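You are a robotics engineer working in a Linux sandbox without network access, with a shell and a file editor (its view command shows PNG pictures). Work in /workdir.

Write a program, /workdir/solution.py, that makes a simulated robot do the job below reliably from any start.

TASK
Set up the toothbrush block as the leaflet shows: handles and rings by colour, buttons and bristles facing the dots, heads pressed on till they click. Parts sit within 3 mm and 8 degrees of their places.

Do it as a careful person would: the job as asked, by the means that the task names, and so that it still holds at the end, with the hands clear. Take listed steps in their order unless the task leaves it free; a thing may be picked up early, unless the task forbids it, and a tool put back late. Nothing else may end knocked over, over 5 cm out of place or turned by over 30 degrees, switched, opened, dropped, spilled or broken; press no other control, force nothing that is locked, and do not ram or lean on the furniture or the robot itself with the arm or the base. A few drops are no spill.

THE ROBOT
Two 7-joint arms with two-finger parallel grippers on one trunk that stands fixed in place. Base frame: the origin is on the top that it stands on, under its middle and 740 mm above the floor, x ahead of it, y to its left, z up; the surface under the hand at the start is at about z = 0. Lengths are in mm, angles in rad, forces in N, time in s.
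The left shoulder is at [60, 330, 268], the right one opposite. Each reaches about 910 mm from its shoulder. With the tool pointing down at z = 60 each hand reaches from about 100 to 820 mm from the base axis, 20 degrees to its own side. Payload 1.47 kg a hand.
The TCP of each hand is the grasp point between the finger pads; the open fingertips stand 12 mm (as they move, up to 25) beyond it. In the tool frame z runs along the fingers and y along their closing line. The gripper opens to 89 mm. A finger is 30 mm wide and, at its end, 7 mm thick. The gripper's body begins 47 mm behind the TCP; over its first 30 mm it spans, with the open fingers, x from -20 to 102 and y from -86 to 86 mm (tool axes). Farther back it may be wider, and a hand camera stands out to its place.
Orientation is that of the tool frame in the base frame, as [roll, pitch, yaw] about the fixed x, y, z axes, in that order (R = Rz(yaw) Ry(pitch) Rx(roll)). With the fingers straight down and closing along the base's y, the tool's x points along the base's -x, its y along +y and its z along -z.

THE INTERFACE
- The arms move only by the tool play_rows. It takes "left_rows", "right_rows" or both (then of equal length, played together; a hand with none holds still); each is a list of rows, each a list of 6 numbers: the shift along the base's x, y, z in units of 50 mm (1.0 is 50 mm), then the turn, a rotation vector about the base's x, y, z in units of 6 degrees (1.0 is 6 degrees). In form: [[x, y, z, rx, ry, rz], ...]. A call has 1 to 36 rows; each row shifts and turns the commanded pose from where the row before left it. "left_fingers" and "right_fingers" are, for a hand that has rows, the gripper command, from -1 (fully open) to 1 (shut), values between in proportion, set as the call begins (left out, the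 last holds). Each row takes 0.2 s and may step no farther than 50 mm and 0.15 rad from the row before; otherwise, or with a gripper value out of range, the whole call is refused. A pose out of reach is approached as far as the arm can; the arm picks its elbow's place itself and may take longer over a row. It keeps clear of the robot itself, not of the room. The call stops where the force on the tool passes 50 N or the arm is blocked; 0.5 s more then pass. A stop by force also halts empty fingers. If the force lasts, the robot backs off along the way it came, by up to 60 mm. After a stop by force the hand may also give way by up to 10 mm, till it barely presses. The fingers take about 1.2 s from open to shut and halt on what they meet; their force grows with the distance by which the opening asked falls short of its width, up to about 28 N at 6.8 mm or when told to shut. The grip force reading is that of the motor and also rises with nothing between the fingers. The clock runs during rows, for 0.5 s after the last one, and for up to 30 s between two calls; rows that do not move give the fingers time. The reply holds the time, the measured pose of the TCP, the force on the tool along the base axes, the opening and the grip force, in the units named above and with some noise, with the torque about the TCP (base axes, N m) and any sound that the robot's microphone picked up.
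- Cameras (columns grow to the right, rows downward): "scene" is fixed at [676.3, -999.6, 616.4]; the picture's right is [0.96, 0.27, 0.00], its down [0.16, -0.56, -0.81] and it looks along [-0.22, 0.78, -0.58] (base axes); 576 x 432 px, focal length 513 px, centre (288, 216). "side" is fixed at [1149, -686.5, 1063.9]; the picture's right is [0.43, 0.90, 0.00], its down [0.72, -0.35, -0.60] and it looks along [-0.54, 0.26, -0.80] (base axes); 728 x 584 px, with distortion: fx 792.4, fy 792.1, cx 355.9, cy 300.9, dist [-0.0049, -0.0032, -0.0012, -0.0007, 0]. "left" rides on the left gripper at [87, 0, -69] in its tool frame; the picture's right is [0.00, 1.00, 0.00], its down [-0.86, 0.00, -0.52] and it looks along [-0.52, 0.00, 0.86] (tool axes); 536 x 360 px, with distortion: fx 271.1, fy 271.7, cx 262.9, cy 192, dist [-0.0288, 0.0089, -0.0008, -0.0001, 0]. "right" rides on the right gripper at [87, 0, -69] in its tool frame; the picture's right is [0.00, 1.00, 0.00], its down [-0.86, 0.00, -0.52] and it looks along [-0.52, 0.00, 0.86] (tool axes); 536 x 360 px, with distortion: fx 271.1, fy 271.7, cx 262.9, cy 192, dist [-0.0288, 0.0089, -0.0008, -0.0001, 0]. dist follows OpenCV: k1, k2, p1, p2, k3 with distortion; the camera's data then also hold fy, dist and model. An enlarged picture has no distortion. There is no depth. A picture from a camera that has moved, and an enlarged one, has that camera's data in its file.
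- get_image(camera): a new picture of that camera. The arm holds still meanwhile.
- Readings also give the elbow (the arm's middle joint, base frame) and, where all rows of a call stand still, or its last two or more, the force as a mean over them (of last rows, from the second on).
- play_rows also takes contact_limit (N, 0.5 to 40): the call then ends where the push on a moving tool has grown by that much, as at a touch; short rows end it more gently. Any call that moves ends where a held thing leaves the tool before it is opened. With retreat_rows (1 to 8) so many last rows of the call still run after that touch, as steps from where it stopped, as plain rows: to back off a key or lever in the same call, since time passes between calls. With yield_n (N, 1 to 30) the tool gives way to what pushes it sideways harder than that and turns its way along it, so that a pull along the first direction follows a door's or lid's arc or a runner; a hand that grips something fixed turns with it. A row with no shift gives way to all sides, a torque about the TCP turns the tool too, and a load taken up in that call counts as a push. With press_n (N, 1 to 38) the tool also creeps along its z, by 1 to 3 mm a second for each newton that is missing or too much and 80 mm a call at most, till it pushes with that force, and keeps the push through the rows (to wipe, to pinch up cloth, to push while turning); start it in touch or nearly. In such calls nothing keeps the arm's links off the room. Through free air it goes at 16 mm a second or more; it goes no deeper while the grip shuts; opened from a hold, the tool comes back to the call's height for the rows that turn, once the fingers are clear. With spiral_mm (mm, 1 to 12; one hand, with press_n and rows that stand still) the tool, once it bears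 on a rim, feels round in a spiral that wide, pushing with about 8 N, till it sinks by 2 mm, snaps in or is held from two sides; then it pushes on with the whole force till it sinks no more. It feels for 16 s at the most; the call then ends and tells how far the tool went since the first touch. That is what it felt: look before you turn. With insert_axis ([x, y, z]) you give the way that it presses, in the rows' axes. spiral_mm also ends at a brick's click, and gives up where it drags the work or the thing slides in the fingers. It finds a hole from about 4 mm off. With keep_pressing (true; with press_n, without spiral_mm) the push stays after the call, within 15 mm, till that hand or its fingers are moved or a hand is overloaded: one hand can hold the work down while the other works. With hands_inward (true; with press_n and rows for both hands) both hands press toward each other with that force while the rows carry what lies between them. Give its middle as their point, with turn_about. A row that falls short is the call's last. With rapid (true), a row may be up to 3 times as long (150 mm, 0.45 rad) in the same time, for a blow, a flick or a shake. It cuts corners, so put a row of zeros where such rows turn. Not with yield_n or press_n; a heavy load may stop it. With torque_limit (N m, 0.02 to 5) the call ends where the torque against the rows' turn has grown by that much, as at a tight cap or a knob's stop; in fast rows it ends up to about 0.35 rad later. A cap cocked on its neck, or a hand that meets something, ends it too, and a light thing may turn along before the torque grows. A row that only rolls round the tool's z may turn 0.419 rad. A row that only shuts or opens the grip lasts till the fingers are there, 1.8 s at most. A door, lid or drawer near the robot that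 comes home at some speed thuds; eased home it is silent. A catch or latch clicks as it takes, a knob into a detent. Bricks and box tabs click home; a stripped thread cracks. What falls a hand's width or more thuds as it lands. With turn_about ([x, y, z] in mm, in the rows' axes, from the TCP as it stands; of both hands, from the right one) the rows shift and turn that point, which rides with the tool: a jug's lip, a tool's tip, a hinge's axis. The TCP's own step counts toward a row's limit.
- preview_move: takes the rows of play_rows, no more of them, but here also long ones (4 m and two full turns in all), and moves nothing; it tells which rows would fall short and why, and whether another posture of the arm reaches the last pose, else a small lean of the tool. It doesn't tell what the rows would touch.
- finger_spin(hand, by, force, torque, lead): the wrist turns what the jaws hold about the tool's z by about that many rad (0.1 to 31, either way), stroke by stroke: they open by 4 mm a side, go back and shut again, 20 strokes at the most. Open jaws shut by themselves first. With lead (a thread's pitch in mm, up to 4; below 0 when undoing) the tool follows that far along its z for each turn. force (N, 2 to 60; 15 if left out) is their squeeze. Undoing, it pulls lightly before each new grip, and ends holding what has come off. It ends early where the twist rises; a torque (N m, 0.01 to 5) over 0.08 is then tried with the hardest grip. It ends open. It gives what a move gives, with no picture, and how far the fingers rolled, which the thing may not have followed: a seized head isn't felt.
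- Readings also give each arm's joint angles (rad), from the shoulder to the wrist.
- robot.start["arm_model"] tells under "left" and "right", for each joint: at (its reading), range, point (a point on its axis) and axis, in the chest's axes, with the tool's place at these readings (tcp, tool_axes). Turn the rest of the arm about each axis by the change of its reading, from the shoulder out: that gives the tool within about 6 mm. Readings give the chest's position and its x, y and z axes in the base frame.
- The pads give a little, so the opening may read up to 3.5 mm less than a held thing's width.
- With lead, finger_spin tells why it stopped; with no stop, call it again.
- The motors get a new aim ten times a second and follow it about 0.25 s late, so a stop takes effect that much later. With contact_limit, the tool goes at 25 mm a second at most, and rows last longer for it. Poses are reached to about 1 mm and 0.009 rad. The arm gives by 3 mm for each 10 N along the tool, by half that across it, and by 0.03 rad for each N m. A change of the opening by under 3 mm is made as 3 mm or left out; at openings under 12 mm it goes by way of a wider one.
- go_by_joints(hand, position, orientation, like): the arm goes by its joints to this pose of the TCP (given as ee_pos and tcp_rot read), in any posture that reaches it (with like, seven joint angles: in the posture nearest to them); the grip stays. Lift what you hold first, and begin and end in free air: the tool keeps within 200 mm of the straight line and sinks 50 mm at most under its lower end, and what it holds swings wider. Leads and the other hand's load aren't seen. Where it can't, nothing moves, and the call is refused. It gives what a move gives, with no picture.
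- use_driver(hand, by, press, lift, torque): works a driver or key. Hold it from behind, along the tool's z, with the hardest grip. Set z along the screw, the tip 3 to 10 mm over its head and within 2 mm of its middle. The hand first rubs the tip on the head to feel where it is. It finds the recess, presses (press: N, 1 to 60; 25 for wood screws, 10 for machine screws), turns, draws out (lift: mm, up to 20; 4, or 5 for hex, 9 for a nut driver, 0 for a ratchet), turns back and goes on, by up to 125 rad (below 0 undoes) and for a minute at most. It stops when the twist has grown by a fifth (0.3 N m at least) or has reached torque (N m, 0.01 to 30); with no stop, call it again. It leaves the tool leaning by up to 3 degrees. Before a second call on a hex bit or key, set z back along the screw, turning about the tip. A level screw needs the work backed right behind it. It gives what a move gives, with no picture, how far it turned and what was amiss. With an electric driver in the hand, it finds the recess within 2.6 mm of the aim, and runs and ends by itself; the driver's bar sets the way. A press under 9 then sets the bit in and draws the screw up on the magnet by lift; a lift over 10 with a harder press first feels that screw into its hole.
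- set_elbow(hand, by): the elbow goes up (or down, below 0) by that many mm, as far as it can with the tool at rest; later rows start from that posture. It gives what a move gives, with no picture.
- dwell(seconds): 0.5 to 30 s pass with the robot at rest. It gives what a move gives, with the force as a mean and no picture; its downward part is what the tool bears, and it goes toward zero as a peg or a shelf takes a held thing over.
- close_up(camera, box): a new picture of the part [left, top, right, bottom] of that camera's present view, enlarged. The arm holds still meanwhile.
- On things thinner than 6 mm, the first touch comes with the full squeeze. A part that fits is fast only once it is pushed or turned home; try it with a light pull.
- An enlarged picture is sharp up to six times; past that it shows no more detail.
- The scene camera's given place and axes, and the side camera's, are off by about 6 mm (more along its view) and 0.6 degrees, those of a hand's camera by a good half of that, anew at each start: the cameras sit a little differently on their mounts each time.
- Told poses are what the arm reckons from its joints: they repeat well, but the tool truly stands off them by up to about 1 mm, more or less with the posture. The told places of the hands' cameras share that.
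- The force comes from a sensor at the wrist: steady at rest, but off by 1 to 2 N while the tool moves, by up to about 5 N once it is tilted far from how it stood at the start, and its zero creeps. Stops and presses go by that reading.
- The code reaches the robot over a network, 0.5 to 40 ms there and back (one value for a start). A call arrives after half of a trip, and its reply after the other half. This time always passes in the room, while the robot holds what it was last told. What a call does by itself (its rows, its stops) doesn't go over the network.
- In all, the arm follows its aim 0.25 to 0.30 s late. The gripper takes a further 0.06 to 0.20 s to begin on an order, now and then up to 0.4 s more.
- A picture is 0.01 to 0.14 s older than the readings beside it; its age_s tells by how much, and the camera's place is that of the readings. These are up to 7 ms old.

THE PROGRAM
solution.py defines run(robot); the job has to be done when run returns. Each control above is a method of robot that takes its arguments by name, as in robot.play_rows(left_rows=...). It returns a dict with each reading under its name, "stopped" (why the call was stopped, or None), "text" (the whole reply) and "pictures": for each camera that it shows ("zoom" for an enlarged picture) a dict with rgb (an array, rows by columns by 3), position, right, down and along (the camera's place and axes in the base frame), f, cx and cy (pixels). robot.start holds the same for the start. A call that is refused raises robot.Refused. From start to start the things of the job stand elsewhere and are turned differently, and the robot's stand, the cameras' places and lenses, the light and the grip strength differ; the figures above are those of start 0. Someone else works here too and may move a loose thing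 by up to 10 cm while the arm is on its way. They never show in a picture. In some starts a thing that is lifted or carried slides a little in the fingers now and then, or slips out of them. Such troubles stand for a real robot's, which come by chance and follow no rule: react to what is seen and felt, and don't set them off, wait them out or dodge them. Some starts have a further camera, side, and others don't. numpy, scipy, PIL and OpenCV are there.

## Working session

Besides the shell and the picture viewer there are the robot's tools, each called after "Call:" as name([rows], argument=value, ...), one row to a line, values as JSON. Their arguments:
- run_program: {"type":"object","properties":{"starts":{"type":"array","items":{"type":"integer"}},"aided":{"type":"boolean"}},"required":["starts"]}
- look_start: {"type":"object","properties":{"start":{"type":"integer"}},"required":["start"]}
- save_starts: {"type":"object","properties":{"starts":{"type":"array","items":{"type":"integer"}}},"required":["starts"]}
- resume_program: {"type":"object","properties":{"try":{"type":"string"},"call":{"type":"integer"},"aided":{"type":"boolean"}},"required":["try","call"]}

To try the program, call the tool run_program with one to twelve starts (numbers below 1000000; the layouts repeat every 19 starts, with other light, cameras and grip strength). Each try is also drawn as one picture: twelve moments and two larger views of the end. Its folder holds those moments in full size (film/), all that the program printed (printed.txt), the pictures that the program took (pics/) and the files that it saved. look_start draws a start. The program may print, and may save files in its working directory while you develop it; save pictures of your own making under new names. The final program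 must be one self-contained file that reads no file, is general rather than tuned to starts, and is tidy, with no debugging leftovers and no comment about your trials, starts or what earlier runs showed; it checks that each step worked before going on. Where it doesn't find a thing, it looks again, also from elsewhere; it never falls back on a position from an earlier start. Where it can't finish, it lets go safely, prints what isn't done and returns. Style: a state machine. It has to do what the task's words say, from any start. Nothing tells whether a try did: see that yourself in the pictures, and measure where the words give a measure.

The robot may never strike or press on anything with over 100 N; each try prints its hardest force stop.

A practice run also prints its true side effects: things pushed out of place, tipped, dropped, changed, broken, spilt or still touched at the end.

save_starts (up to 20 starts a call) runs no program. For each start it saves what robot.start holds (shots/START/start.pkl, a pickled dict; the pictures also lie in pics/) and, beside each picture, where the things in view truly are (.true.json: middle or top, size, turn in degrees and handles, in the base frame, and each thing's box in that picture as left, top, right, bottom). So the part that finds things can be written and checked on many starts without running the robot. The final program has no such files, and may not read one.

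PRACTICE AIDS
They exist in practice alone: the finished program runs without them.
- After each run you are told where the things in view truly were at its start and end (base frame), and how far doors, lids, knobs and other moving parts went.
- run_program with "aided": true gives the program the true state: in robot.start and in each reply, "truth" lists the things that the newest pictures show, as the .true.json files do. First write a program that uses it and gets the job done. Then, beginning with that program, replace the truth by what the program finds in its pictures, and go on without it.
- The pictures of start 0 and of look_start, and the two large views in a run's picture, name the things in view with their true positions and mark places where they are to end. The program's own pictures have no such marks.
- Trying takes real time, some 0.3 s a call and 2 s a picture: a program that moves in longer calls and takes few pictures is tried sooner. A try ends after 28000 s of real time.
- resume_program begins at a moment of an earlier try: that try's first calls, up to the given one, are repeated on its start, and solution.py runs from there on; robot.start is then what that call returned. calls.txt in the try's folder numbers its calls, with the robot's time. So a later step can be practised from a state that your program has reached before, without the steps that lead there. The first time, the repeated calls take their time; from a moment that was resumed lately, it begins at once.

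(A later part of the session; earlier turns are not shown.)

```bash
cd /workdir && sed -n 182,280p src/b_shapes.py; sed -n 1,150p src/c_vision.py
```

```text
              mark=("own", (0, 0, 115)), period=FULL_TURN, lead=23,
              holds=[Hold(100, 26.5, 10), Hold(108, 26, 10), Hold(85, 27, 8, 6), Hold(85, 27, 8, -6),
                     Hold(62, 27, 8), Hold(42, 27, 8)])
RING = Kind([post(10, 0, 6)],
            [Body("own", [(0, 9.3), (0.7, 10), (5.3, 10), (6, 9.3)], bore=6.2),
             Patch("dark", circle(4.9, 5.2, 24)), Patch("dark", circle(4.9, 0.8, 24)[::-1])],
            mark=("own", (7, 0, 6)), grain=2.5, lead=26,
            holds=[Hold(3, 20, 5), Hold(3, 20, 1.7),
                   *(Hold(4.3, 20, 1.7, offset, play=5) for offset in (6, -6, 10, -10, 12, -12))])
HEAD = Kind([post(7.5, 0, 55), post(9, 55, 69, y=-3)],
            [Body("cool", [(0, 7.3), (12, 7.4), (41, 3.5), (56, 3.0)], sides=32),
             Body("cool", [(-2.6, 6.5), (2.6, 6.5)], raised(FRONT, 62.2), 28),
             *(Body(paint, [(2.6, 1.4), (9.6, 1.4)], spun(raised(FRONT, 62.2), i * np.pi / 4) @ frame((4.25, 0, 0)), 6)
               for i, paint in enumerate(["cool", "blue"] * 4))],
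            mark=("cool", (0, 0, 62)), grain=3, period=FULL_TURN, lead=7,
            holds=[Hold(9, 15, 5, play=20), *(Hold(20, 14, 3.5, offset, play=21) for offset in (10, -10)),
                   Hold(35, 12, 5, play=23)])
COVER = Kind([post(13.5, 0, 36)], [Body("cool", [(0, 13.25), (33.5, 13.25), (36, 11)])],
             mark=("blue", (0, 0, 30)), holds=[Hold(22, 27, 9), Hold(22, 27, 8, 6), Hold(22, 27, 8, -6)], lead=34)
TUBE = Kind([post(15, 0, 40), box((-19.5, 19.5), (-14, 14), (40, 85)), box((-23, 23), (-8, 8), (85, 130))],
            [Body("green", [(0, 14.4), (25, 14.5), (36, 15.3, 14.5)]),
             Body("cool", [(36, 15.3, 14.5), (54, 16.4, 13.5), (80, 18.9, 9.6), (109, 21.5, 4.1)]),
             Body("green", [(109, 21.5, 4.1), (130, 23, 0.6)])],
            mark=("green", (0, 0, 122)), period=np.pi, lead=23, give=0.12,
            holds=[Hold(100, 12, 10, side=0), *(Hold(119, 7, 10, offset, side=0) for offset in (0, 12, -12)),
                   *(Hold(62, 33, 6, offset, side=np.pi / 2, play=21) for offset in (8, -8))])
BEAKER = Kind([post(29.5, 0, 85)],
              [Body("any", [(0, 26.5), (85, 29.6)], sides=48), Patch("dark", circle(27.1, 85, 72))],
              mark=("any", (0, 0, 85)), grain=3, holds=[Hold(78, 59, 12), Hold(62, 58, 12), Hold(40, 56, 10)], lead=23)


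@dataclass(eq=False)
class Thing:
    name: str
    kind: Kind
    colour: str = ""
    base: "Thing" = None        # what it goes in or on
    seat: np.ndarray = None     # its place in the frame of that
    pose: np.ndarray = None     # None while it is not known
    last_seen: np.ndarray = None
    maybe_seated: bool = False  # of one that is lost: its seat is the first place to look at
    ghost: tuple = ()           # of one that is lost: the solids that may still be there
    hunted: bool = False        # its pose comes from a hunt, so the next search is a survey
    lifted: bool = False
    done: bool = False
    clicked: bool = False
    attempts: int = 0

    def solids(self):
        return [] if self.pose is None else [solid.at(self.pose) for solid in self.kind.solids]

    def paint(self, name):
        return PAINTS.index(self.colour if name == "own" else name)

    def lowest(self, pose):
        return apply(pose, self.kind.edges[::3, 0])[:, 2].min()

    def goal(self):
        return self.base.pose @ self.seat

    def corners(self):
        return apply(self.pose, self.kind.corners)

    def middle(self):
        return apply(self.pose, UP * self.kind.height / 2)


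# --------------------------------------------------------------------------- the robot's own shape

FULL_OPENING, PALM = 89.0, 46.5
LENS = frame((86.73, 0.3, -69), (0, -0.5443, 0)) @ frame(turn=(0, 0, np.pi / 2))     # a hand's camera in its tool frame
POLE = [post(56, 0, 42), post(46, 42, 80), box((-120, 78), (-28, 28), (79, 102)), post(22, 100, 120, -85),
        post(20, 0, 900).at(frame((0, 0, 95), (0, -0.2, 0)))]
BODY_BALLS = np.array(
    [(x, y, -59, 12.5) for x in (-10, 4, 18) for y in range(-40, 41, 16)]
    + [(3, y, -85, 32) for y in (-22, 0, 22)] + [(0, y, -118, 37) for y in (-17, 17)]
    + [(-43, y, z, 17) for y in (-8, 8) for z in (-93, -109)]
    + [(93, 0, -83, 23), (50, 0, -115, 12), (65, 0, -105, 12), (78, 0, -95, 12)]
    + [(0, 0, z, 52) for z in (-170, -215, -255)])


def fingertips(opening):
    """How far the fingertips stand beyond the TCP."""
    return np.sqrt(55 ** 2 - (opening / 2 - 9) ** 2) - 30


def finger_balls(opening):
    y, z = opening / 2, fingertips(opening)
    one = np.array([(x, y + 3.5, z - back, 3.5) for x in (-12.5, -6, 0, 6, 12.5) for back in (3.5, 9)]
                   + [(x, y + 7, z - back, 7) for x in (-9, 0, 9) for back in (17, 27, 37)]
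                   + [(x, y + 11.5, z - 47, 8.5) for x in (-7, 7)]
                   + [(0, y + 20, z - 55, 11), (0, y + 28, z - 62, 11), (0, y + 41, z - 72, 12)])
    return np.vstack([one, one * (1, -1, 1, 1)])


def finger_solids(opening):
    y, z = opening / 2, fingertips(opening)
    spans = (((0, 7.5), (z - 10, z + 0.5)), ((0, 15), (z - 41, z - 10)), ((3, 50), (z - 75, z - 41)))
    return [box((-16.5, 16.5), side * (y + np.array(ys)), zs) for side in (-1, 1) for ys, zs in spans]


# --------------------------------------------------------------------------- pictures

PAINTS = ("teal", "pink", "green", "blue", "grey", "cool", "plain", "dark", "light", "any")


def ramp(values, none, full):
    return np.clip((values - none) / (full - none), 0, 1)


class View:
    """A picture without distortion, with its camera's pose and the solids of the hand that shows in it."""

    def __init__(self, picture, mount=np.eye(4), opening=None):
        self.rgb = np.ascontiguousarray(picture["rgb"])
        self.focus = np.array([picture["f"], picture.get("fy", picture["f"])])
        self.centre = np.array([picture["cx"], picture["cy"]]) - 0.5
        self.size = np.array(self.rgb.shape[1::-1])
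        if "dist" in picture:
            matrix = np.vstack([np.column_stack([np.diag(self.focus), self.centre]), UP])
            maps = cv2.initUndistortRectifyMap(matrix, np.array(picture["dist"], float), None, matrix,
                                               self.size.tolist(), cv2.CV_32FC1)
            self.rgb = cv2.remap(self.rgb, *maps, cv2.INTER_LINEAR, borderMode=cv2.BORDER_REPLICATE)
        axes = np.column_stack([picture[axis] for axis in ("right", "down", "along")])
        self.told = frame(picture["position"], Rotation.from_matrix(axes).as_rotvec())
        self.pose = self.told @ mount
        self.tool = self.told @ inverse(LENS)
        self.fingers = [] if opening is None else [solid.at(self.tool) for solid in finger_solids(opening)]

    @property
    def eye(self):
        return self.pose[:3, 3]

    def project(self, points):
        seen = (points - self.eye) @ self.pose[:3, :3]
        return self.centre + self.focus * seen[..., :2] / np.maximum(seen[..., 2:], 1)

    def scale(self, point):
        """Pixels a millimetre."""
        return self.focus[0] / max((point - self.eye) @ self.pose[:3, 2], 30)

    def frames(self, pixels, border=3):
        return np.all((pixels > border) & (pixels < self.size - 1 - border), axis=-1)

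    def sees(self, points, blockers=()):
        seen = self.frames(self.project(points))
        for solid in [*self.fingers, *blockers]:
            seen &= ~solid.hides(self.eye, points)
        return seen

    def in_front(self, blockers, point, radius):
        """Those of the solids that stand near the sight line to a point."""
        line = np.linspace(self.eye, point, 24)
        return [solid for solid in blockers if solid.distance(line).min() < radius + 15]

    def tones(self):
        return cv2.GaussianBlur(np.log(self.rgb.astype(np.float32) + 25), (0, 0), 0.8)

    def paints(self):
        """One map for each of PAINTS; a step of 1 is a clear one, and above 0.5 a pixel may have that paint."""
        red, green, blue = np.moveaxis(np.log(cv2.GaussianBlur(self.rgb.astype(np.float32), (0, 0), 0.7) + 8), 2, 0)
        redder, yellower, warmth, light = red - green, green - blue, red - blue, (red + green + blue) / 3
        darker = (cv2.blur(light, (91, 91)) - light) / 0.3
        return np.dstack([
            ramp(-redder, -0.05, 0.3) * ramp(yellower + 0.5 * redder, 0.4, 0.15) * ramp(yellower, -0.1, -0.02),
            ramp(redder - yellower, 0.1, 0.3),
            ramp(-redder, 0.03, 0.2) * ramp(yellower + 0.35 * redder, -0.03, 0.06),
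            ramp(-warmth, -0.14, 0.1) * ramp(redder, -0.6, -0.4),
            ramp(np.abs(warmth - 0.05), 0.4, 0.2) * ramp(np.percentile(red[::4, ::4], 75) - red, 0.1, 0.35),
            (0.48 - np.clip(warmth, -0.3, 0.8)) / 0.3,
            -np.abs(redder) / 0.3,
            0.5 + darker,
            0.5 - darker,
            light / 0.3]).astype(np.float32)

    def spots(self, pixels):
        """Rows and columns of the pixels nearest to these places."""
        places = np.clip(np.rint(pixels), 0, self.size - 1).astype(int)
        return places[..., 1], places[..., 0]


class Outline:
    """The edges of a thing that a view would show if it had a given pose."""

    def __init__(self, thing, pose, view, blockers=None, most=400):
        kind = thing.kind
        chosen, bounding = kind.showing(apply(inverse(pose), view.eye))
        points = apply(pose, kind.edges[chosen, 0])
        kept = np.arange(len(chosen)) if blockers is None else np.flatnonzero(view.sees(points, blockers))
        self.share = len(kept) / max(len(chosen), 1)
        kept = kept[np.linspace(0, len(kept) - 1, min(most, len(kept))).astype(int)]
        edges = kind.edges[chosen[kept]] @ pose[:3, :3].T
        self.view, self.points, self.bounding = view, points[kept], bounding[kept]
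        self.owners = kind.owners[chosen[kept]]
        self.paints = np.array([thing.paint(piece.paint) for piece in kind.pieces])[self.owners]
        self.scale = view.scale(apply(pose, UP * kind.height / 2))
        self.pixels = view.project(self.points)
        across = unit(view.project(self.points + 0.1 * edges[:, 1]) - self.pixels)[:, ::-1] * (1, -1)
        outward = view.project(self.points + 0.1 * (edges[:, 2] + edges[:, 3])) - self.pixels
        self.normals = across * np.where(np.sum(across * outward, 1) < 0, -1, 1)[:, None]

    def slopes(self, ways, pivot):
        """Pixels that each edge moves along its normal when the thing moves in each of the ways."""
        moves = ways[:, None, :3] + np.cross(ways[:, None, 3:], self.points - pivot)
        return 100 * np.sum((self.view.project(self.points + 0.01 * moves) - self.pixels) * self.normals, 2).T

    def support(self, slack, shifts=np.zeros((1, 3))):
        """How well the picture bears out each edge (-1 to 1) within a slack in mm, for each shift of the thing."""
        view, reach = self.view, self.normals * max(1.6, slack * self.scale)
        pixels = view.project(self.points + shifts[:, None])
        inside, outside = view.spots(pixels - reach), view.spots(pixels + reach)
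        painted = np.clip(view.paints[(*inside, self.paints)] - view.paints[(*outside, self.paints)], -1, 1)
        painted = np.where(self.paints == PAINTS.index("any"), np.abs(painted), painted)
        contrast = np.minimum(np.abs(view.tones[inside] - view.tones[outside]).sum(-1) / 0.4, 1)
        return np.where(self.bounding, 0.75 * painted + 0.25 * contrast, 0.4 * contrast) * view.frames(pixels)

    def offsets(self, slack):
        """Pixels along each edge's normal to the nearest clear step in the picture, and how clear that is."""
        if not len(self.points):
            return np.zeros((2, 0))
        reach = max(2.0, slack * self.scale)
        steps = np.arange(-np.ceil(reach) - 2, np.ceil(reach) + 2.1, 0.5)
        places = (self.pixels[:, None] + steps[:, None] * self.normals[:, None]).astype(np.float32)
        along = (self.normals[:, None, ::-1] * (1.5, -1.5)).astype(np.float32)
        tones = sum(cv2.remap(self.view.tones, places + side * along, None, cv2.INTER_LINEAR,
                              borderMode=cv2.BORDER_REPLICATE) for side in (-1, 0, 1)) / 3
        slope = length(tones[:, 4:] - tones[:, :-4]) / 2
        before, here, after, steps = slope[:, :-2], slope[:, 1:-1], slope[:, 2:], steps[3:-3]
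        paint = self.view.paints[(*self.view.spots(places), self.paints[:, None])]
        fitting = 1 + 2 * self.bounding[:, None] * np.clip(paint[:, :-6] - paint[:, 6:], 0, 1)
        worth = ((here >= before) & (here > after)) * fitting * np.sqrt(here) * np.exp(-0.7 * (steps / reach) ** 2)
        best = np.arange(len(worth)), worth.argmax(1)
        fine = 0.25 * (after[best] - before[best]) / np.maximum(2 * here[best] - before[best] - after[best], 1e-6)
        return steps[best[1]] + np.clip(fine, -0.5, 0.5), ramp(here[best], 0.012, 0.05) * (worth[best] > 0)

    def hits(self):
        """How well each edge lies on one of the picture (0 to 1)."""
        offsets, clear = self.offsets(0.6)
        return clear * (np.abs(offsets) < max(1.0, 0.35 * self.scale))


# --------------------------------------------------------------------------- fitting shapes to pictures

@dataclass
class Fit:
    pose: np.ndarray
    sharp: float    # the share of the outline that lies on edges of the picture
```

```bash
cd /workdir && cat src/d_motion.py src/e_eyes.py
```

```text
# --------------------------------------------------------------------------- moving the arms

CRUISE = 180.0      # fingers and loads pass over loose things at this height


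class Arm:
    """One arm: its readings, and the calls that move it."""

    def __init__(self, robot, name):
        self.robot, self.name = robot, name
        chest = frame(robot.start["chest position"])
        chest[:3, :3] = np.array(robot.start["chest axes"]).T
        self.chain = Chain(robot.start["arm_model"][name], chest)
        self.mount = np.eye(4)      # the camera's true pose in its told one
        self.calibrated = False
        self.load = None            # the thing in the fingers
        self.load_pose = None       # its pose in the tool frame
        self.load_width = 0.0       # the opening at which it was taken
        self.read(robot.start)
        self.rest = self.joints     # the posture in which it waits for the other arm

    def read(self, reply):
        self.reply = reply
        turn = Rotation.from_euler("xyz", reply[self.name + "_tcp_rot"]).as_rotvec()
        self.pose = frame(reply[self.name + "_ee_pos"], turn)
        self.joints = np.array(reply[self.name + "_joint angles"])
        self.opening = reply[self.name + "_grip_width"]
        if self.load and self.opening < max(self.load_width - 8, 1):
            raise Lost(self.unload())

    def take(self, part, load_pose):
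        self.load, self.load_pose, self.load_width = part, load_pose, self.opening
        part.last_seen, part.lifted, part.hunted = part.pose, True, False

    def unload(self):
        part, self.load = self.load, None
        part.pose = self.pose @ self.load_pose
        return part

    def load_foot(self):
        return (self.pose @ self.load_pose)[:3, 3]

    def heard(self, sound):
        return sound in self.reply.get("heard", "")

    def play(self, rows, **options):
        """Plays rows of shifts and turns; tells whether the call was stopped."""
        rows = np.array(rows, float) / np.repeat([50, 6 * DEG], 3)
        self.read(self.robot.play_rows(**{self.name + "_rows": rows.tolist()}, **options))
        return self.reply["stopped"] is not None

    def shift(self, by, turn=(0, 0, 0), step=20.0, **options):
        count = int(np.clip(np.ceil(max(length(by) / step, length(turn) / 0.08)), 1, 36))
        return self.play([np.hstack([by, turn]) / count] * count, **options)

    def move(self, goal, **options):
        """Goes straight to a pose.  A turn too small for the arm to make is left out."""
        turn = turn_between(self.pose, goal)
        return self.shift(goal[:3, 3] - self.pose[:3, 3], turn * (length(turn) > 0.011), **options)

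    def glide(self, goal, **options):
        if self.move(goal, **options) or length(goal[:3, 3] - self.pose[:3, 3]) > 4:
            raise Setback(f"the {self.name} hand did not get to its goal ({self.reply['stopped']})")

    def home_in(self, point, goal, within):
        """Nudges the tool till a point of its frame lies at the goal."""
        for _ in range(5):
            miss = goal - apply(self.pose, point)
            if length(miss) < within:
                break
            self.shift(miss * (1.0 if length(miss) > 1.5 else 0.7))

    def fingers(self, opening):
        order = float(np.clip(1 - 2 * opening / FULL_OPENING, -1, 1))
        self.play([np.zeros(6)], **{self.name + "_fingers": order})

    def swing(self, joints):
        """Goes by the joints, in legs so short that the tool stays near a straight line."""
        legs = int(np.ceil(max(np.abs(joints - self.joints)[:6].max(), 0.01) / 0.9))
        for posture in np.linspace(self.joints, joints, legs + 1)[1:]:
            pose = self.chain.forward(posture)[0][0]
            self.read(self.robot.go_by_joints(
                hand=self.name, position=pose[:3, 3].tolist(), like=posture.tolist(),
                orientation=Rotation.from_matrix(pose[:3, :3]).as_euler("xyz").tolist()))
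            if self.reply["stopped"]:
                raise Setback(f"the {self.name} arm was stopped on its way ({self.reply['stopped']})")

    def folded(self, bearing, wrist=0.0):
        """The posture with the hand drawn in, at that angle of the first joint."""
        azimuth = bearing * np.sign(self.chain.axes[0, 2])
        place = self.chain.shoulder * (1, 1, 0) + (230 * np.cos(azimuth), 230 * np.sin(azimuth), 540)
        joints = self.chain.solve(shifted(tool_down(azimuth), place)[None])[0][0]
        joints[6] = wrist
        return joints

    def postures(self, poses, seed=None):
        """Postures for poses, and which are usable: not stretched, the camera off the forearm."""
        joints, sound = self.chain.solve(poses, seed)
        return joints, sound & (joints[:, 3] > 0.68) & (joints[:, 5] < 2.35) & (np.abs(joints[:, 4]) < 2.2)

    def link_balls(self, joints):
        """Spheres (n, m, 4) round upper arm, forearm and wrist."""
        points = self.chain.forward(joints)[1]
        shoulder, elbow, wrist = points[:, 1], points[:, 3], points[:, 4]
        middles = [(shoulder + elbow) / 2, elbow] + [elbow + part * (wrist - elbow) for part in (0.25, 0.5, 0.75, 1)]
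        radii = np.broadcast_to(np.array([100.0, 100, 90, 80, 75, 75])[:, None], (len(points), 6, 1))
        return np.concatenate([np.stack(middles, 1), radii], 2)

    def column(self):
        return post(68, 0, 330, *self.chain.shoulder[:2])

    def solids(self, joints):
        """The whole arm in a posture, as the other arm has to keep off it."""
        tool = self.chain.forward(joints)[0][0]
        hand = [box((-58, 45), (-90, 90), (-290, 26)), box((45, 115), (-18, 18), (-130, -62))]
        return ([self.column(), post(118, 150, 345, *self.chain.shoulder[:2])] + [solid.at(tool) for solid in hand]
                + [Solid(frame(ball[:3]), (0, 0, 0), pad=ball[3]) for ball in self.link_balls(joints)[0]])


def carried(poses, balls):
    """Spheres (m, 4) of a moving frame, at each of its poses (n, 4, 4)."""
    middles = balls[:, :3] @ np.swapaxes(poses[:, :3, :3], 1, 2) + poses[:, None, :3, 3]
    return np.concatenate([middles, np.broadcast_to(balls[:, 3:], (*middles.shape[:2], 1))], 2)


def gaps(balls, solids):
    """The least gap between each set of spheres (n, m, 4) and the solids, up to 50 mm."""
    least = np.full(len(balls), 50.0)
    middles = balls[..., :3].mean(1)
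    reach = (length(balls[..., :3] - middles[:, None]) + balls[..., 3]).max(1, initial=0)
    for solid in solids:
        near = np.flatnonzero(solid.distance(middles) - reach < least)
        if len(near):
            least[near] = np.minimum(least[near], (solid.distance(balls[near, :, :3]) - balls[near, :, 3]).min(1))
    return least


class Room:
    """Everything that an arm has to keep off, and the ways round it."""

    BEARINGS = circle(1, 0, 24)

    def __init__(self, arms, things):
        self.arms, self.things = arms, things
        self.limits = np.full(len(self.BEARINGS), np.inf)

    def other(self, arm):
        return self.arms[1 - self.arms.index(arm)]

    def fence(self, leaflet):
        """A wall may stand right behind the leaflet: the arms go no farther that way than it or their own sweep."""
        taken = np.vstack([apply(leaflet.pose, rectangle((-210, 210), (-96, 96), 0, 96))]
                          + [circle(235, 0, 24, *arm.chain.shoulder[:2]) for arm in self.arms])
        behind = self.BEARINGS @ leaflet.pose[:3, 1] > np.cos(25 * DEG)
        self.limits = np.where(behind, (taken @ self.BEARINGS.T).max(0), np.inf)

    def solids(self, arm, without=(), now=False):
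        """What an arm has to keep off: now, or once the other arm has gone to rest."""
        other = self.other(arm)
        return (POLE + [arm.column()] + other.solids(other.joints if now else other.rest)
                + [solid for thing in self.things if thing not in without for solid in thing.solids()])

    def obstacles(self, arm, now=False):
        """What a travelling arm has to keep off, with the things that it cannot be sure of."""
        ghosts = [solid for thing in self.things if thing.pose is None for solid in thing.ghost]
        return self.solids(arm, [arm.load], now) + ghosts

    def clearance(self, arm, joints, hand, solids):
        """The least gap that the arm, with the spheres of its hand, keeps in each posture."""
        sets = carried(arm.chain.forward(joints)[0], hand), arm.link_balls(joints)
        ends = np.concatenate([sets[0][:, ::3], sets[1]], 1)
        to_wall = (self.limits - ends[..., :3] @ self.BEARINGS.T - ends[..., 3:]).min((1, 2), initial=50)
        apart = [solid for solid in solids if length((solid.pose[:3, 3] - arm.chain.shoulder)[:2]) > 1]
        return np.minimum(np.minimum(gaps(sets[0], solids), gaps(sets[1], apart)), to_wall + 15)

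    def hand_balls(self, arm):
        balls = [BODY_BALLS, finger_balls(arm.opening)]
        if arm.load:
            balls.append(carried(arm.load_pose[None], arm.load.kind.balls())[0])
        return np.vstack(balls)

    def stations(self, arm, tools):
        """Postures for tool poses, and which of them the arm can take up with room to spare."""
        postures, usable = arm.postures(tools)
        usable[usable] = self.clearance(arm, postures[usable], self.hand_balls(arm), self.obstacles(arm)) > 22
        return postures, usable

    def route(self, arm, goal):
        """The shortest clear way to a posture, high over the loose things, as a list of postures; or None."""
        hand, ends = self.hand_balls(arm), np.array([arm.joints, goal])
        solids = self.obstacles(arm, now=True) + [box((-2000, 2000), (-2000, 2000), (-100, CRUISE - 20))]
        detours = [up * UP + aside for up in (60, 140, 240) for aside in [np.zeros(3), *circle(100, 0, 6)]]
        stops = []
        for joints in np.linspace(*ends, 3):
            pose = arm.chain.forward(joints)[0][0]
            postures, usable = arm.postures(np.array([shifted(pose, detour) for detour in detours]), joints)
            stops += [*postures[usable], arm.folded(joints[0], joints[6]), arm.folded(joints[0])]
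        stops = np.vstack([ends, np.array(stops)[self.clearance(arm, np.array(stops), hand, solids) > 18]])
        at_ends = self.clearance(arm, ends, hand, solids)

        @functools.cache
        def free(a, b):
            line = np.linspace(stops[a], stops[b], 3 + int(np.abs(stops[a] - stops[b]).max() / 0.04))
            allowed = np.minimum(18, (at_ends - 2 + 20 * np.abs(line[:, None] - ends)[..., :6].max(2)).min(1))
            return np.all(self.clearance(arm, line, hand, solids) > allowed)

        efforts = 0.3 + length(stops[:, None, :6] - stops[:, :6])
        while (onward := dijkstra(efforts.T, indices=1, return_predecessors=True)[1])[0] >= 0:
            way = [0]
            while way[-1] != 1 and free(way[-1], onward[way[-1]]):
                way.append(onward[way[-1]])
            if way[-1] == 1:
                return stops[way[1:]]
            efforts[way[-1], onward[way[-1]]] = np.inf
        return None

    def follow(self, arm, goal):
        """Takes an arm to a posture; tells whether there was a way."""
        route = self.route(arm, goal) if np.abs(goal - arm.joints).max() > 0.02 else []
        try:
            for joints in [] if route is None else route:
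                arm.swing(joints)
        except arm.robot.Refused:
            return False
        return route is not None

    def travel(self, arm, *goals):
        """Takes an arm to the first of the postures that it can get to, once the other has gone to rest."""
        other = self.other(arm)
        if np.abs(other.rest - other.joints).max() > 0.15 and not self.follow(other, other.rest):
            if not (self.follow(arm, arm.rest) and self.follow(other, other.rest)):
                raise Setback("the arms stand in each other's way")
        if not any(self.follow(arm, goal) for goal in goals):
            raise Setback(f"the {arm.name} arm finds no clear way")

    def choose_rests(self):
        """Each arm is to wait folded, turned as far from the things as it can."""
        places = np.array([thing.pose[:3, 3] for thing in self.things
                           if thing.pose is not None and thing.kind is not LEAFLET] + [np.zeros(3)])
        for arm in self.arms:
            best = -np.inf
            for way in (-1, 1):
                bearings = np.arange(arm.joints[0], way * 2.4, way * 0.1)
                postures = np.array([arm.folded(bearing) for bearing in [arm.joints[0], *bearings]])
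                clear = self.clearance(arm, postures, self.hand_balls(arm), self.solids(arm)) > 20
                for joints in postures[np.logical_and.accumulate(clear)]:
                    spare = length((arm.chain.forward(joints)[0][0, :3, 3] - places)[:, :2]).min()
                    if min(spare, 340) > best:
                        best, arm.rest = min(spare, 340), joints


# --------------------------------------------------------------------------- looking

def in_sight(tools, points, blockers, opening):
    """Which of the points (m, 3) a hand's camera sees from each tool pose (n, 4, 4)."""
    local = (points - tools[:, None, :3, 3]) @ tools[:, :3, :3]
    x, y, z = np.moveaxis(apply(inverse(LENS), local), -1, 0)
    seen = (np.abs(x) < 0.88 * z) & (np.abs(y) < 0.56 * z)
    for solid in finger_solids(opening):
        seen &= ~solid.hides(LENS[:3, 3], local)
    for solid in blockers:
        rows, columns = np.nonzero(seen)
        seen[rows, columns] = ~solid.hides((tools @ LENS)[rows, :3, 3], points[columns])
    return seen


class Eyes:
    """Takes the hands' cameras to where they see the things, and measures the things."""

    def __init__(self, robot, room):
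        self.robot, self.room = robot, room

    def fixed(self):
        cameras = [camera for camera in self.robot.start["pictures"] if camera not in HANDS]
        return [View(self.robot.get_image(camera=camera)["pictures"][camera]) for camera in cameras]

    def wide(self, arm):
        time.sleep(0.3)
        return View(self.robot.get_image(camera=arm.name)["pictures"][arm.name], arm.mount, arm.opening)

    def zoom(self, arm, points, margin):
        """An enlarged picture of the points, with a margin in mm round them."""
        picture = self.robot.start["pictures"][arm.name]
        size = np.array(picture["rgb"].shape[1::-1])
        seen = apply(inverse(arm.pose @ LENS @ arm.mount), points)
        rays = np.vstack([(seen[:, :2] + side) / np.maximum(seen[:, 2:], 20) for side in (-margin, margin)])
        pixels = np.clip(picture["f"] * rays + (picture["cx"], picture["cy"]), 0, size)
        half = size / 2 * np.clip((np.ptp(pixels, axis=0) / size).max(), 1 / 6, 0.95)
        middle = np.clip((pixels.min(0) + pixels.max(0)) / 2, half, size - half)
        time.sleep(0.3)
        reply = self.robot.close_up(camera=arm.name, box=np.hstack([middle - half, middle + half]).tolist())
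        return View(reply["pictures"]["zoom"], arm.mount, arm.opening)

    def face(self, arm, thing, earlier=(), toward=(), elevation=55 * DEG):
        """Takes a camera to where it sees a thing, from another side than the earlier views or from a given one."""
        middle, tools, costs = thing.middle(), [], []
        sides = np.array([azimuth_of(view.eye - middle) for view in earlier])
        for azimuth, steep, height, aside in itertools.product(
                np.arange(0, 360, 15) * DEG, np.array([33, 45, 56, 68]) * DEG, (280, 350, 430), (0, -0.55, 0.55)):
            eye = middle + (height - middle[2]) * (UP + np.array([np.cos(azimuth), np.sin(azimuth), 0]) / np.tan(steep))
            tool = tool_down(azimuth + aside)
            tools.append(shifted(tool, eye - apply(tool, LENS[:3, 3])))
            costs.append(length(eye - middle) / 200 + 1.5 * abs(steep - elevation) + 0.5 * abs(aside)
                         + 3 * min((wrapped(azimuth - side) ** 2 for side in toward), default=0)
                         + np.sum(np.maximum(2.0 - np.abs(wrapped(azimuth - sides)), 0) ** 2))
        tools, solids = np.array(tools), self.room.solids(arm, [thing, arm.load])
        costs = np.array(costs) + 6 * (1 - in_sight(tools, thing.corners(), solids, arm.opening).mean(1))
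        self.go_to_cheapest(arm, *self.room.stations(arm, tools), costs)

    def go_to_cheapest(self, arm, postures, usable, costs):
        costs = costs + 0.1 * length(postures - arm.joints)
        self.room.travel(arm, *postures[usable][np.argsort(costs[usable])][:8])

    def calibrate(self, arm, block):
        """Finds how a hand's camera sits on its mount, from views of the block from several sides."""
        views, blockers = [], self.room.solids(arm, [block])
        for _ in range(4):
            self.face(arm, block, views, elevation=68 * DEG)
            views.append(self.zoom(arm, block.corners(), 15 if views else 45))
            seen = fit(block, block.pose, views[-1:], blockers, reach=35, slacks=(4, 3, 2))
            if seen.painted < 0.45:
                raise Lost(block)
            block.pose = seen.pose
        poses = [fit(block, block.pose, [view], blockers, ANY_WAY, reach=20, slacks=(3, 2, 1.4, 1, 0.7, 0.5)).pose
                 for view in views]
        lines = [Outline(block, pose, view, blockers, 60) for pose, view in zip(poses, views)]

        def misses(values):
            found = [values[:6] / (40, 40, 40, 0.07, 0.07, 0.07)]
            for pose, line in zip(poses, lines):
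                line.view.pose = line.view.told @ frame(values[:3], values[3:6])
                points = apply(upright(*values[6:8], 0, values[8]) @ inverse(pose), line.points)
                found.append((line.view.project(points) - line.pixels).ravel() / line.scale / 30)
            return np.hstack(found)

        best = least_squares(misses, [*np.zeros(6), *block.pose[:2, 3], yaw_of(block.pose)], x_scale="jac")
        if np.sqrt(np.mean(best.fun[6:] ** 2)) * 30 > 1.2:
            raise Setback("the views of the block do not agree")
        arm.mount, arm.calibrated = frame(best.x[:3], best.x[3:6]), True
        block.pose = upright(*best.x[6:8], 0, best.x[8])

    def spot_large(self, thing, views):
        """Finds the leaflet or the block in whole pictures."""
        stances = [pose for pose in standing(thing.kind) if thing.kind is BLOCK or pose[0, 1] > -0.2]
        blockers = [solid for other in self.room.things for solid in other.solids()]
        fits = [fit(thing, pose, [view], reach=12, slacks=(6, 4, 3, 2))
                for view in views for _, pose in search(thing, view, stances, blockers)]
        fits = [seen for seen in fits if seen.share > 0.45 and seen.worth > 1.36]
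        if fits:
            thing.pose = max(fits, key=lambda seen: seen.worth + 0.5 * seen.share).pose

    def spot_parts(self, arm, view, alike, stances):
        """Looks for parts that look alike in a whole picture, and makes sure of each in an enlarged one."""
        wanted = [part for part in alike if part.pose is None]
        kind, blockers, fits = alike[0].kind, self.room.solids(arm), []
        for _, pose in search(alike[0], view, stances, blockers, 4) if wanted else ():
            lying = kind is RING or tilt_of(pose) > 0
            close = self.zoom(arm, apply(pose, kind.corners), 14)
            seen = recognise(alike[0], pose, [close], blockers, TIPPING if lying else ON_TABLE)
            if seen.share > 0.6 and seen.worth > (1.38 if lying else 1.2):
                fits.append(seen)
            if sum(seen.worth > 1.55 for seen in fits) == len(wanted):
                break
        for seen in sorted(fits, key=lambda seen: -seen.worth):
            middle = apply(seen.pose, UP * kind.height / 2)
            if wanted and all(solid.distance(middle) > 2 for solid in self.room.solids(arm)):
                wanted[0].pose = seen.pose
                self.unmask(wanted.pop(0))

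    def hunt(self, arm, part):
        """Looks from three sides for a long part that may lean or be stuck near where it was lost."""
        probe, views = replace(part, pose=upright(*part.last_seen[:2, 3])), []
        for _ in range(3):
            self.face(arm, probe, views)
            views.append(self.wide(arm))
        seen = triangulate(part, probe.pose[:3, 3], views, self.room.solids(arm))
        if seen and seen.painted > 0.38 and seen.sharp > 0.43:
            part.pose = seen.pose

    def unmask(self, part):
        """What was taken for a smaller part inside this one is only a piece of it."""
        for other in self.room.things:
            if other.base and other.pose is not None and not other.done and other.kind.height < part.kind.height:
                if any(solid.distance(other.middle()) < 0 for solid in part.solids()):
                    other.pose = None

    def spot_rack(self, arm, rack, heads):
        """The rack runs on from the two heads on its first pegs, one way or the other."""
        ends = [head.pose[:3, 3] for head in heads]
        if abs(length(ends[1] - ends[0]) - 50) < 6:
            guesses = [upright(*a[:2], 0, azimuth_of(b - a)) for a, b in (ends, ends[::-1])]
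            self.face(arm, heads[0], toward=yaw_of(guesses[0]) + np.array([-0.5, 0.5]) * np.pi, elevation=68 * DEG)
            view, blockers = self.wide(arm), self.room.solids(arm)
            fits = [fit(rack, guess, [view], blockers, reach=0) for guess in guesses]
            rack.pose = max(fits, key=lambda seen: seen.sharp).pose

    def measure(self, arm, thing):
        """The pose of a part as seen from two sides or more."""
        blockers, expected, views = self.room.solids(arm, [thing]), [thing.pose], []
        flats = yaw_of(thing.pose) + np.arange(45, 360, 90) * DEG if thing.kind is TUBE else ()
        self.face(arm, thing, toward=[yaw_of(thing.pose) - np.pi / 2] if thing.kind is HANDLE else flats)
        while len(views) < 5:
            views.append(self.zoom(arm, np.vstack([thing.corners(), apply(expected[0], thing.kind.corners)]), 16))
            seen = recognise(thing, thing.pose, views, blockers, ANY_WAY if views[1:] else TIPPING,
                             4 if views[2:] else 16, expected)
            if seen.worth < 0.8:
                break
            thing.pose = seen.pose
            if len(views) > 1 and seen.weakest > 0.52 or len(views) > 2 and seen.sharp > 0.55:
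                return self.seek_button(arm, thing, views, blockers) if thing.kind is HANDLE else seen.pose
            self.face(arm, thing, views, flats)
        raise Lost(thing)

    def seek_button(self, arm, handle, views, blockers):
        """Looks at a handle from further sides till one view faces its button; gives the pose that it shows."""
        sightings = [find_button(handle, view, blockers) for view in views]
        while True:
            clearness, pose = max(sightings, key=lambda sighting: sighting[0])
            if clearness > 0.72 or len(views) > 5:
                return pose
            self.face(arm, handle, views, [azimuth_of(-pose[:3, 1])] if clearness > 0.25 else (), 40 * DEG)
            views.append(self.zoom(arm, handle.corners(), 16))
            sightings.append(find_button(handle, views[-1], blockers))

    def touch_up(self, arm, thing):
        """Corrects a thing's place from where the camera is now."""
        view = self.zoom(arm, thing.corners(), 10)
        seen = fit(thing, thing.pose, [view], self.room.solids(arm, [thing]), ON_TABLE[:2], 6)
        if seen.share > 0.4:
            if seen.worth < 0.85 or length(seen.pose[:3, 3] - thing.pose[:3, 3]) > 5:
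                raise Lost(thing)
            thing.pose = seen.pose

    def see_load(self, arm, base, mouth, felt):
        """Finds how a held part sits in the fingers and, in the same picture, where its base is."""
        part = arm.load
        part.pose = arm.pose @ arm.load_pose
        views = [self.zoom(arm, np.array([part.pose[:3, 3], mouth, mouth - 25 * UP]), 2 * part.kind.radius)]
        if part.kind is not RING:
            views.append(self.zoom(arm, np.vstack([part.corners(), mouth]), 12))
        seen = fit_held(part, views, self.room.solids(arm, [part, base]), felt)
        if seen.sharp > 0.3:
            part.pose, arm.load_pose = seen.pose, inverse(arm.pose) @ seen.pose
        if base:
            rings = [thing for thing in self.room.things if thing.kind is RING and thing.base is base and thing.done]
            top = rings[0] if rings else base
            seen = fit(top, top.pose, views, self.room.solids(arm, [top, base]), ON_TABLE[:2] / 10, 4)
            if seen.share > 0.15 and seen.sharp < 0.3:
                raise Lost(top)
            if seen.share + seen.sharp > 1.05:
                top.pose, base.pose = seen.pose, shifted(base.pose, (seen.pose - base.pose)[:3, 3] * (1, 1, 0))

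    def confirm(self, arm, thing):
        """Makes sure that a thing still is about where it was, from up to three sides; gives the pose seen."""
        blockers, views = self.room.solids(arm, [thing]), []
        in_view = in_sight(arm.pose[None], thing.corners(), blockers, arm.opening).mean() >= 0.5
        for _ in range(3):
            if views or not in_view or length((arm.pose @ LENS)[:3, 3] - thing.middle()) > 450:
                self.face(arm, thing, views)
            views.append(self.zoom(arm, thing.corners(), 12))
            seen = fit(thing, thing.pose, views, blockers, reach=4)
            found = seen.worth > 1.05 or len(views) > 1 and seen.weakest > 0.52
            if found and not (thing.done and length((seen.pose - thing.pose)[:3, 3]) > 2.8):
                return seen.pose
        raise Lost(thing)

    def lookouts(self, near):
        """Goes from one place to the next that shows most of the table not yet seen; yields the arm that looks."""
        cells = grid(900, 60) + 15 * UP
        shoulders = np.array([arm.chain.shoulder for arm in self.room.arms])
        cells = cells[(cells[:, 0] > -70) & (length(cells[:, None, :2] - shoulders[:, :2]).min(1) < 800)]
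        wanted = np.exp(-length(cells - near) / 250)
        for _ in range(14):
            offers = []
            for arm in self.room.arms:
                places = np.vstack([circle(radius, 340, count, *arm.chain.shoulder[:2])
                                    for radius, count in ((250, 10), (390, 14), (530, 18))])
                tools = np.array([shifted(tool_down(azimuth), place) for place in places[places[:, 0] > 40]
                                  for azimuth in np.arange(0, 360, 45) * DEG])
                postures, usable = self.room.stations(arm, tools)
                clear = ramp(length(cells - (tools @ LENS)[:, None, :3, 3]), 800, 520) * usable[:, None]
                clear[usable] *= in_sight(tools[usable], cells, self.room.solids(arm), arm.opening)
                offers.append(((clear @ wanted).max() * (1 if arm.calibrated else 0.4), arm, postures, usable, clear))
            gain, arm, postures, usable, clear = max(offers, key=lambda offer: offer[0])
            self.go_to_cheapest(arm, postures, usable, -5 * clear @ wanted / gain)
            wanted *= 1 - 0.85 * clear[np.argmin(length(postures - arm.joints))]
            yield arm
```

```bash
cd /workdir && cat src/f_plan.py
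```

```text
# --------------------------------------------------------------------------- planning grips

@dataclass
class Plan:
    cost: float
    arm: Arm
    hold: Hold
    grip: np.ndarray        # the tool's pose in the part's frame
    over_part: np.ndarray   # the postures from which the hand goes straight down
    over_goal: np.ndarray
    base: Thing             # None where the part is only set down on the table, to be taken anew
    seat: np.ndarray        # the part's goal in the frame of that base

    @property
    def goal(self):
        return self.base.pose @ self.seat if self.base else self.seat


LIFT_OFF = 20.0
AZIMUTHS = np.arange(0, 360, 10) * DEG
ROLLS = np.arange(-40, 41, 10) * DEG
LEANS = np.array([0, 12, -12, 24, -24, 35, -35, 45, -45, 55, -55]) * DEG
MOST_LEAN = 58 * DEG


class Planner:
    """Chooses grips that leave room for the hand both where a part is and where it goes."""

    def __init__(self, room):
        self.room = room
        self.failed = []    # plans that did not work; like ones are put last

    def descents(self, arm, tools, opening, rise, floor, watched, without, beside=(), slant=0.0):
        """What it costs to go down to each tool pose, and the postures to start from.

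        The fingers have to stay over the floor, and the camera should see the watched points.
        The fingers may enclose the solids named as beside them.  With a slant, the way comes
        from the side to which the hand leans, and only its last part is straight down.
        """
        def on_the_way(poses, height):
            return shifted(poses, height * UP - slant * max(height - LIFT_OFF, 0) * unit(poses[:, :3, 2] * (1, 1, 0)))

        solids, fingers = self.room.solids(arm, without), finger_balls(opening)
        taller = [solid for solid in solids if solid.pose[2, 3] + np.abs(solid.pose[2, :3]) @ solid.half > floor + 1]
        tips, body = carried(tools, fingers), carried(tools, BODY_BALLS)
        spare = np.where((tips[..., 2] - tips[..., 3]).min(1) > floor + 0.9, 50.0, 0.0)
        spare = np.minimum.reduce([spare, (body[..., 2] - body[..., 3]).min(1), 10 * gaps(body, beside)])
        for height in np.cumsum([0, 6, 7, 8, 10, 12, 14, 16, 18, 20, 22, 24, 26]):
            if not (still := spare > 1).any():
                break
            poses = on_the_way(tools[still], min(height, rise))
            spare[still] = np.minimum.reduce([spare[still], gaps(carried(poses, fingers), taller),
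                                              gaps(carried(poses, BODY_BALLS), taller) - 2])
        costs, postures, still = np.full(len(tools), np.inf), np.zeros((len(tools), 7)), spare > 1
        if still.any():
            low, usable = arm.postures(tools[still])
            high = low
            for height in np.linspace(0, rise, 5):
                high, also = arm.postures(on_the_way(tools[still], height), high)
                usable &= self.room.clearance(arm, high, BODY_BALLS, taller) > 3
            usable &= also & (np.abs(high - low).max(1) < 1.2)
            wrist, elbow, roll = np.abs(low[:, 6]), high[:, 3], np.abs(tools[still, 2, 1])
            strain = 2 * np.maximum(wrist - 2.2, 0) + 2 * np.maximum(0.95 - elbow, 0) + 0.05 * wrist + 4 * roll
            unseen = 1 - in_sight(raised(tools[still], 30), watched, taller, opening).mean(1)
            tried = sum(np.exp(-2 * length(high - posture) ** 2) for plan in self.failed if plan.arm is arm
                        for posture in (plan.over_part, plan.over_goal))
            costs[still] = np.where(usable, 10 / np.minimum(spare[still], 25) + strain + 2 * unseen + tried, np.inf)
            postures[still] = high
        return costs, postures

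    def stack(self, base):
        """A part, with the others that stand on the same axis."""
        return [thing for thing in self.room.things if thing.base and thing.pose is not None
                and base.kind is not BLOCK and length((thing.pose - base.pose)[:2, 3]) < 10]

    def picks(self, arm, part, most_lean=np.pi):
        """Ways to take a part, the plainest first: a cost, the hold, the grips' lean and azimuths, the descents."""
        tilt, floor = tilt_of(part.pose), part.lowest(part.pose)
        slants = [0.0, 0.6] if part.corners()[:, 2].max() < 40 else [0.0]
        if np.sin(tilt) < 0.14:
            fans = [(AZIMUTHS, np.pi * round(tilt / np.pi))]
        else:
            fans = [(azimuth_of(side * part.pose[2, :3]) + ROLLS, -side * tilt) for side in (1, -1)]
        choices = itertools.product(enumerate(part.kind.holds), LEANS, fans)
        choices = [(0.4 * rank + 1.5 * (abs(lean) + abs(lean + own)) + lean ** 2 + (lean + own) ** 2,
                    hold, wrapped(lean + own), azimuths) for (rank, hold), lean, (azimuths, own) in choices]
        for cost, hold, lean, azimuths in sorted(choices, key=lambda choice: choice[0]):
            if hold.side is not None:
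                azimuths = azimuths[np.abs(wrapped(azimuths - hold.side, np.pi)) < 5.01 * DEG]
            for slant in slants if len(azimuths) and abs(lean) <= most_lean else ():
                costs, postures = self.descents(
                    arm, part.pose @ hold.grips(azimuths, lean), hold.opening, max(CRUISE - floor, 45),
                    floor, part.corners(), self.stack(part), part.solids(), slant)
                if np.isfinite(costs).any():
                    yield cost, hold, lean, azimuths, costs + 3 * slant, postures

    def to_seat(self, arm, part):
        """The best plan that takes a part straight to its place, or None."""
        seat, best = raised(part.seat, CLICK_TRAVEL * (part.kind is HEAD)), None
        goal = part.base.pose @ seat
        mouth = apply(goal, circle(part.kind.solids[0].half[0], part.kind.lead, 8))
        for cost, hold, lean, azimuths, pick_costs, over_part in self.picks(arm, part, MOST_LEAN):
            if best and best.cost < cost + 0.8:
                break
            others = azimuths[0] + AZIMUTHS
            costs, over_goal = self.descents(arm, goal @ hold.grips(others, lean), hold.opening,
                                             max(CRUISE - goal[2, 3], part.kind.lead + 30), goal[2, 3], mouth,
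                                             [part, *self.stack(part.base)])
            turns = others - azimuths[:, None]
            alike = np.abs(wrapped(turns, part.kind.period or 10 * DEG)) < DEG
            total = np.where(alike, cost + pick_costs[:, None] + costs, np.inf)
            i, j = np.unravel_index(total.argmin(), total.shape)
            if total[i, j] < (best.cost if best else np.inf):
                best = Plan(total[i, j], arm, hold, hold.grips(azimuths, lean)[i], over_part[i], over_goal[j],
                            part.base, spun(seat, turns[i, j]))
        return best

    def to_table(self, arm, part, spots):
        """A plan that sets a part down at one of the spots, upright or so that it can be righted, or None."""
        picks = sorted(itertools.islice(self.picks(arm, part), 40), key=lambda pick: pick[0] + pick[4].min())
        tilts = np.array([0, 20, 40] if part.kind is RING else [0, 90] if tilt_of(part.pose) > 1 else [0]) * DEG
        useless = set()
        for tilt, (cost, hold, lean, azimuths, pick_costs, over_part), spot in itertools.product(tilts, picks, spots):
            if abs(abs(lean) - tilt) > MOST_LEAN:
                continue
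            i = pick_costs.argmin()
            grip = hold.grips(azimuths, lean)[i]
            goals = np.array([tool_down(azimuth, lean - np.sign(lean) * tilt) for azimuth in AZIMUTHS]) @ inverse(grip)
            middles = goals[:, :3, 3] + goals[:, :3, 2] * part.kind.height / 2
            goals = shifted(goals, (spot - middles) * (1, 1, 0) - UP * part.lowest(goals[0]))
            costs, over_goal = self.descents(arm, goals @ grip, hold.opening, CRUISE, 0, spot[None], [part])
            for j in np.argsort(costs)[:np.isfinite(costs).sum()]:
                if (lie := (*spot, j // 3, lean > 0)) in useless:
                    continue
                if tilt < 1 or any(self.picks(arm, replace(part, pose=goals[j]), 40 * DEG)):
                    return Plan(cost + pick_costs[i] + costs[j] + 5, arm, hold, grip, over_part[i], over_goal[j],
                                None, goals[j])
                useless.add(lie)
        return None

    def free_spots(self, part, block, leaflet):
        """Clear places on the table to both sides of the block, in easy reach of the arm that is nearer to it."""
        arm = min(self.room.arms, key=lambda arm: length(block.middle() - arm.chain.shoulder))
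        along = [(x, y, 0) for x in range(-330, 331, 30) for y in range(-120, 121, 30)]
        spots = apply(upright(*block.pose[:2, 3], 8, yaw_of(leaflet.pose)), along)
        room = np.min([solid.distance(spots) for solid in self.room.solids(arm, [part])], 0)
        reach = length((spots - arm.chain.shoulder)[:, :2])
        worth = np.minimum(room, 95) - 0.1 * length(spots - part.middle()) - np.maximum(np.abs(reach - 420) - 150, 0)
        chosen = []
        for spot in spots[room > 40][np.argsort(-worth[room > 40])]:
            if all(length(spot - other) > 80 for other in chosen):
                chosen.append(spot)
        return chosen[:4]

    def to_press(self, arm, head):
        """The tool's pose with its palm on a head that is home, and the posture over it."""
        top = apply(head.goal(), UP * (HEAD.height - PALM))
        tools = np.array([shifted(tool_down(azimuth), top) for azimuth in AZIMUTHS])
        costs, postures = self.descents(arm, tools, PRESS_OPENING, 115, BLOCK_TOP, head.corners(),
                                        self.stack(head.base))
        if not np.isfinite(costs).any():
            raise Setback("there is no room to press the head on")
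        return tools[costs.argmin()], postures[costs.argmin()]

    def to_drag(self, arm, part):
        """The tool's pose with its shut fingers on a low part, the posture over it, and the way into the open."""
        ways, solids = circle(20, 0, 16), self.room.solids(arm, [part])
        room = [gaps(carried(np.array([shifted(part.pose, share * way) for way in ways]), part.kind.balls()), solids)
                for share in (0.3, 1, 2)]
        way = ways[np.sum(room, 0).argmax()]
        top = part.middle() + UP * (part.middle()[2] - part.lowest(part.pose))
        choices = [(azimuth, lean, offset) for azimuth in AZIMUTHS for lean in LEANS[:9]
                   for offset in ([14 * np.sign(lean)] if lean else (0, 8, -8))]
        tools = np.array([shifted(tool_down(azimuth, lean), top) @ frame((offset, 0, -fingertips(0)))
                          for azimuth, lean, offset in choices])
        costs, postures = self.descents(arm, tools, 0, CRUISE, 0, part.corners(), [part])
        costs += [4 * abs(lean) + 2 * abs(np.sin(azimuth - azimuth_of(way))) for azimuth, lean, _ in choices]
        if not np.isfinite(costs).any():
            raise Setback(f"there is no way to get at the {part.name}")
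        return tools[costs.argmin()], postures[costs.argmin()], way
```

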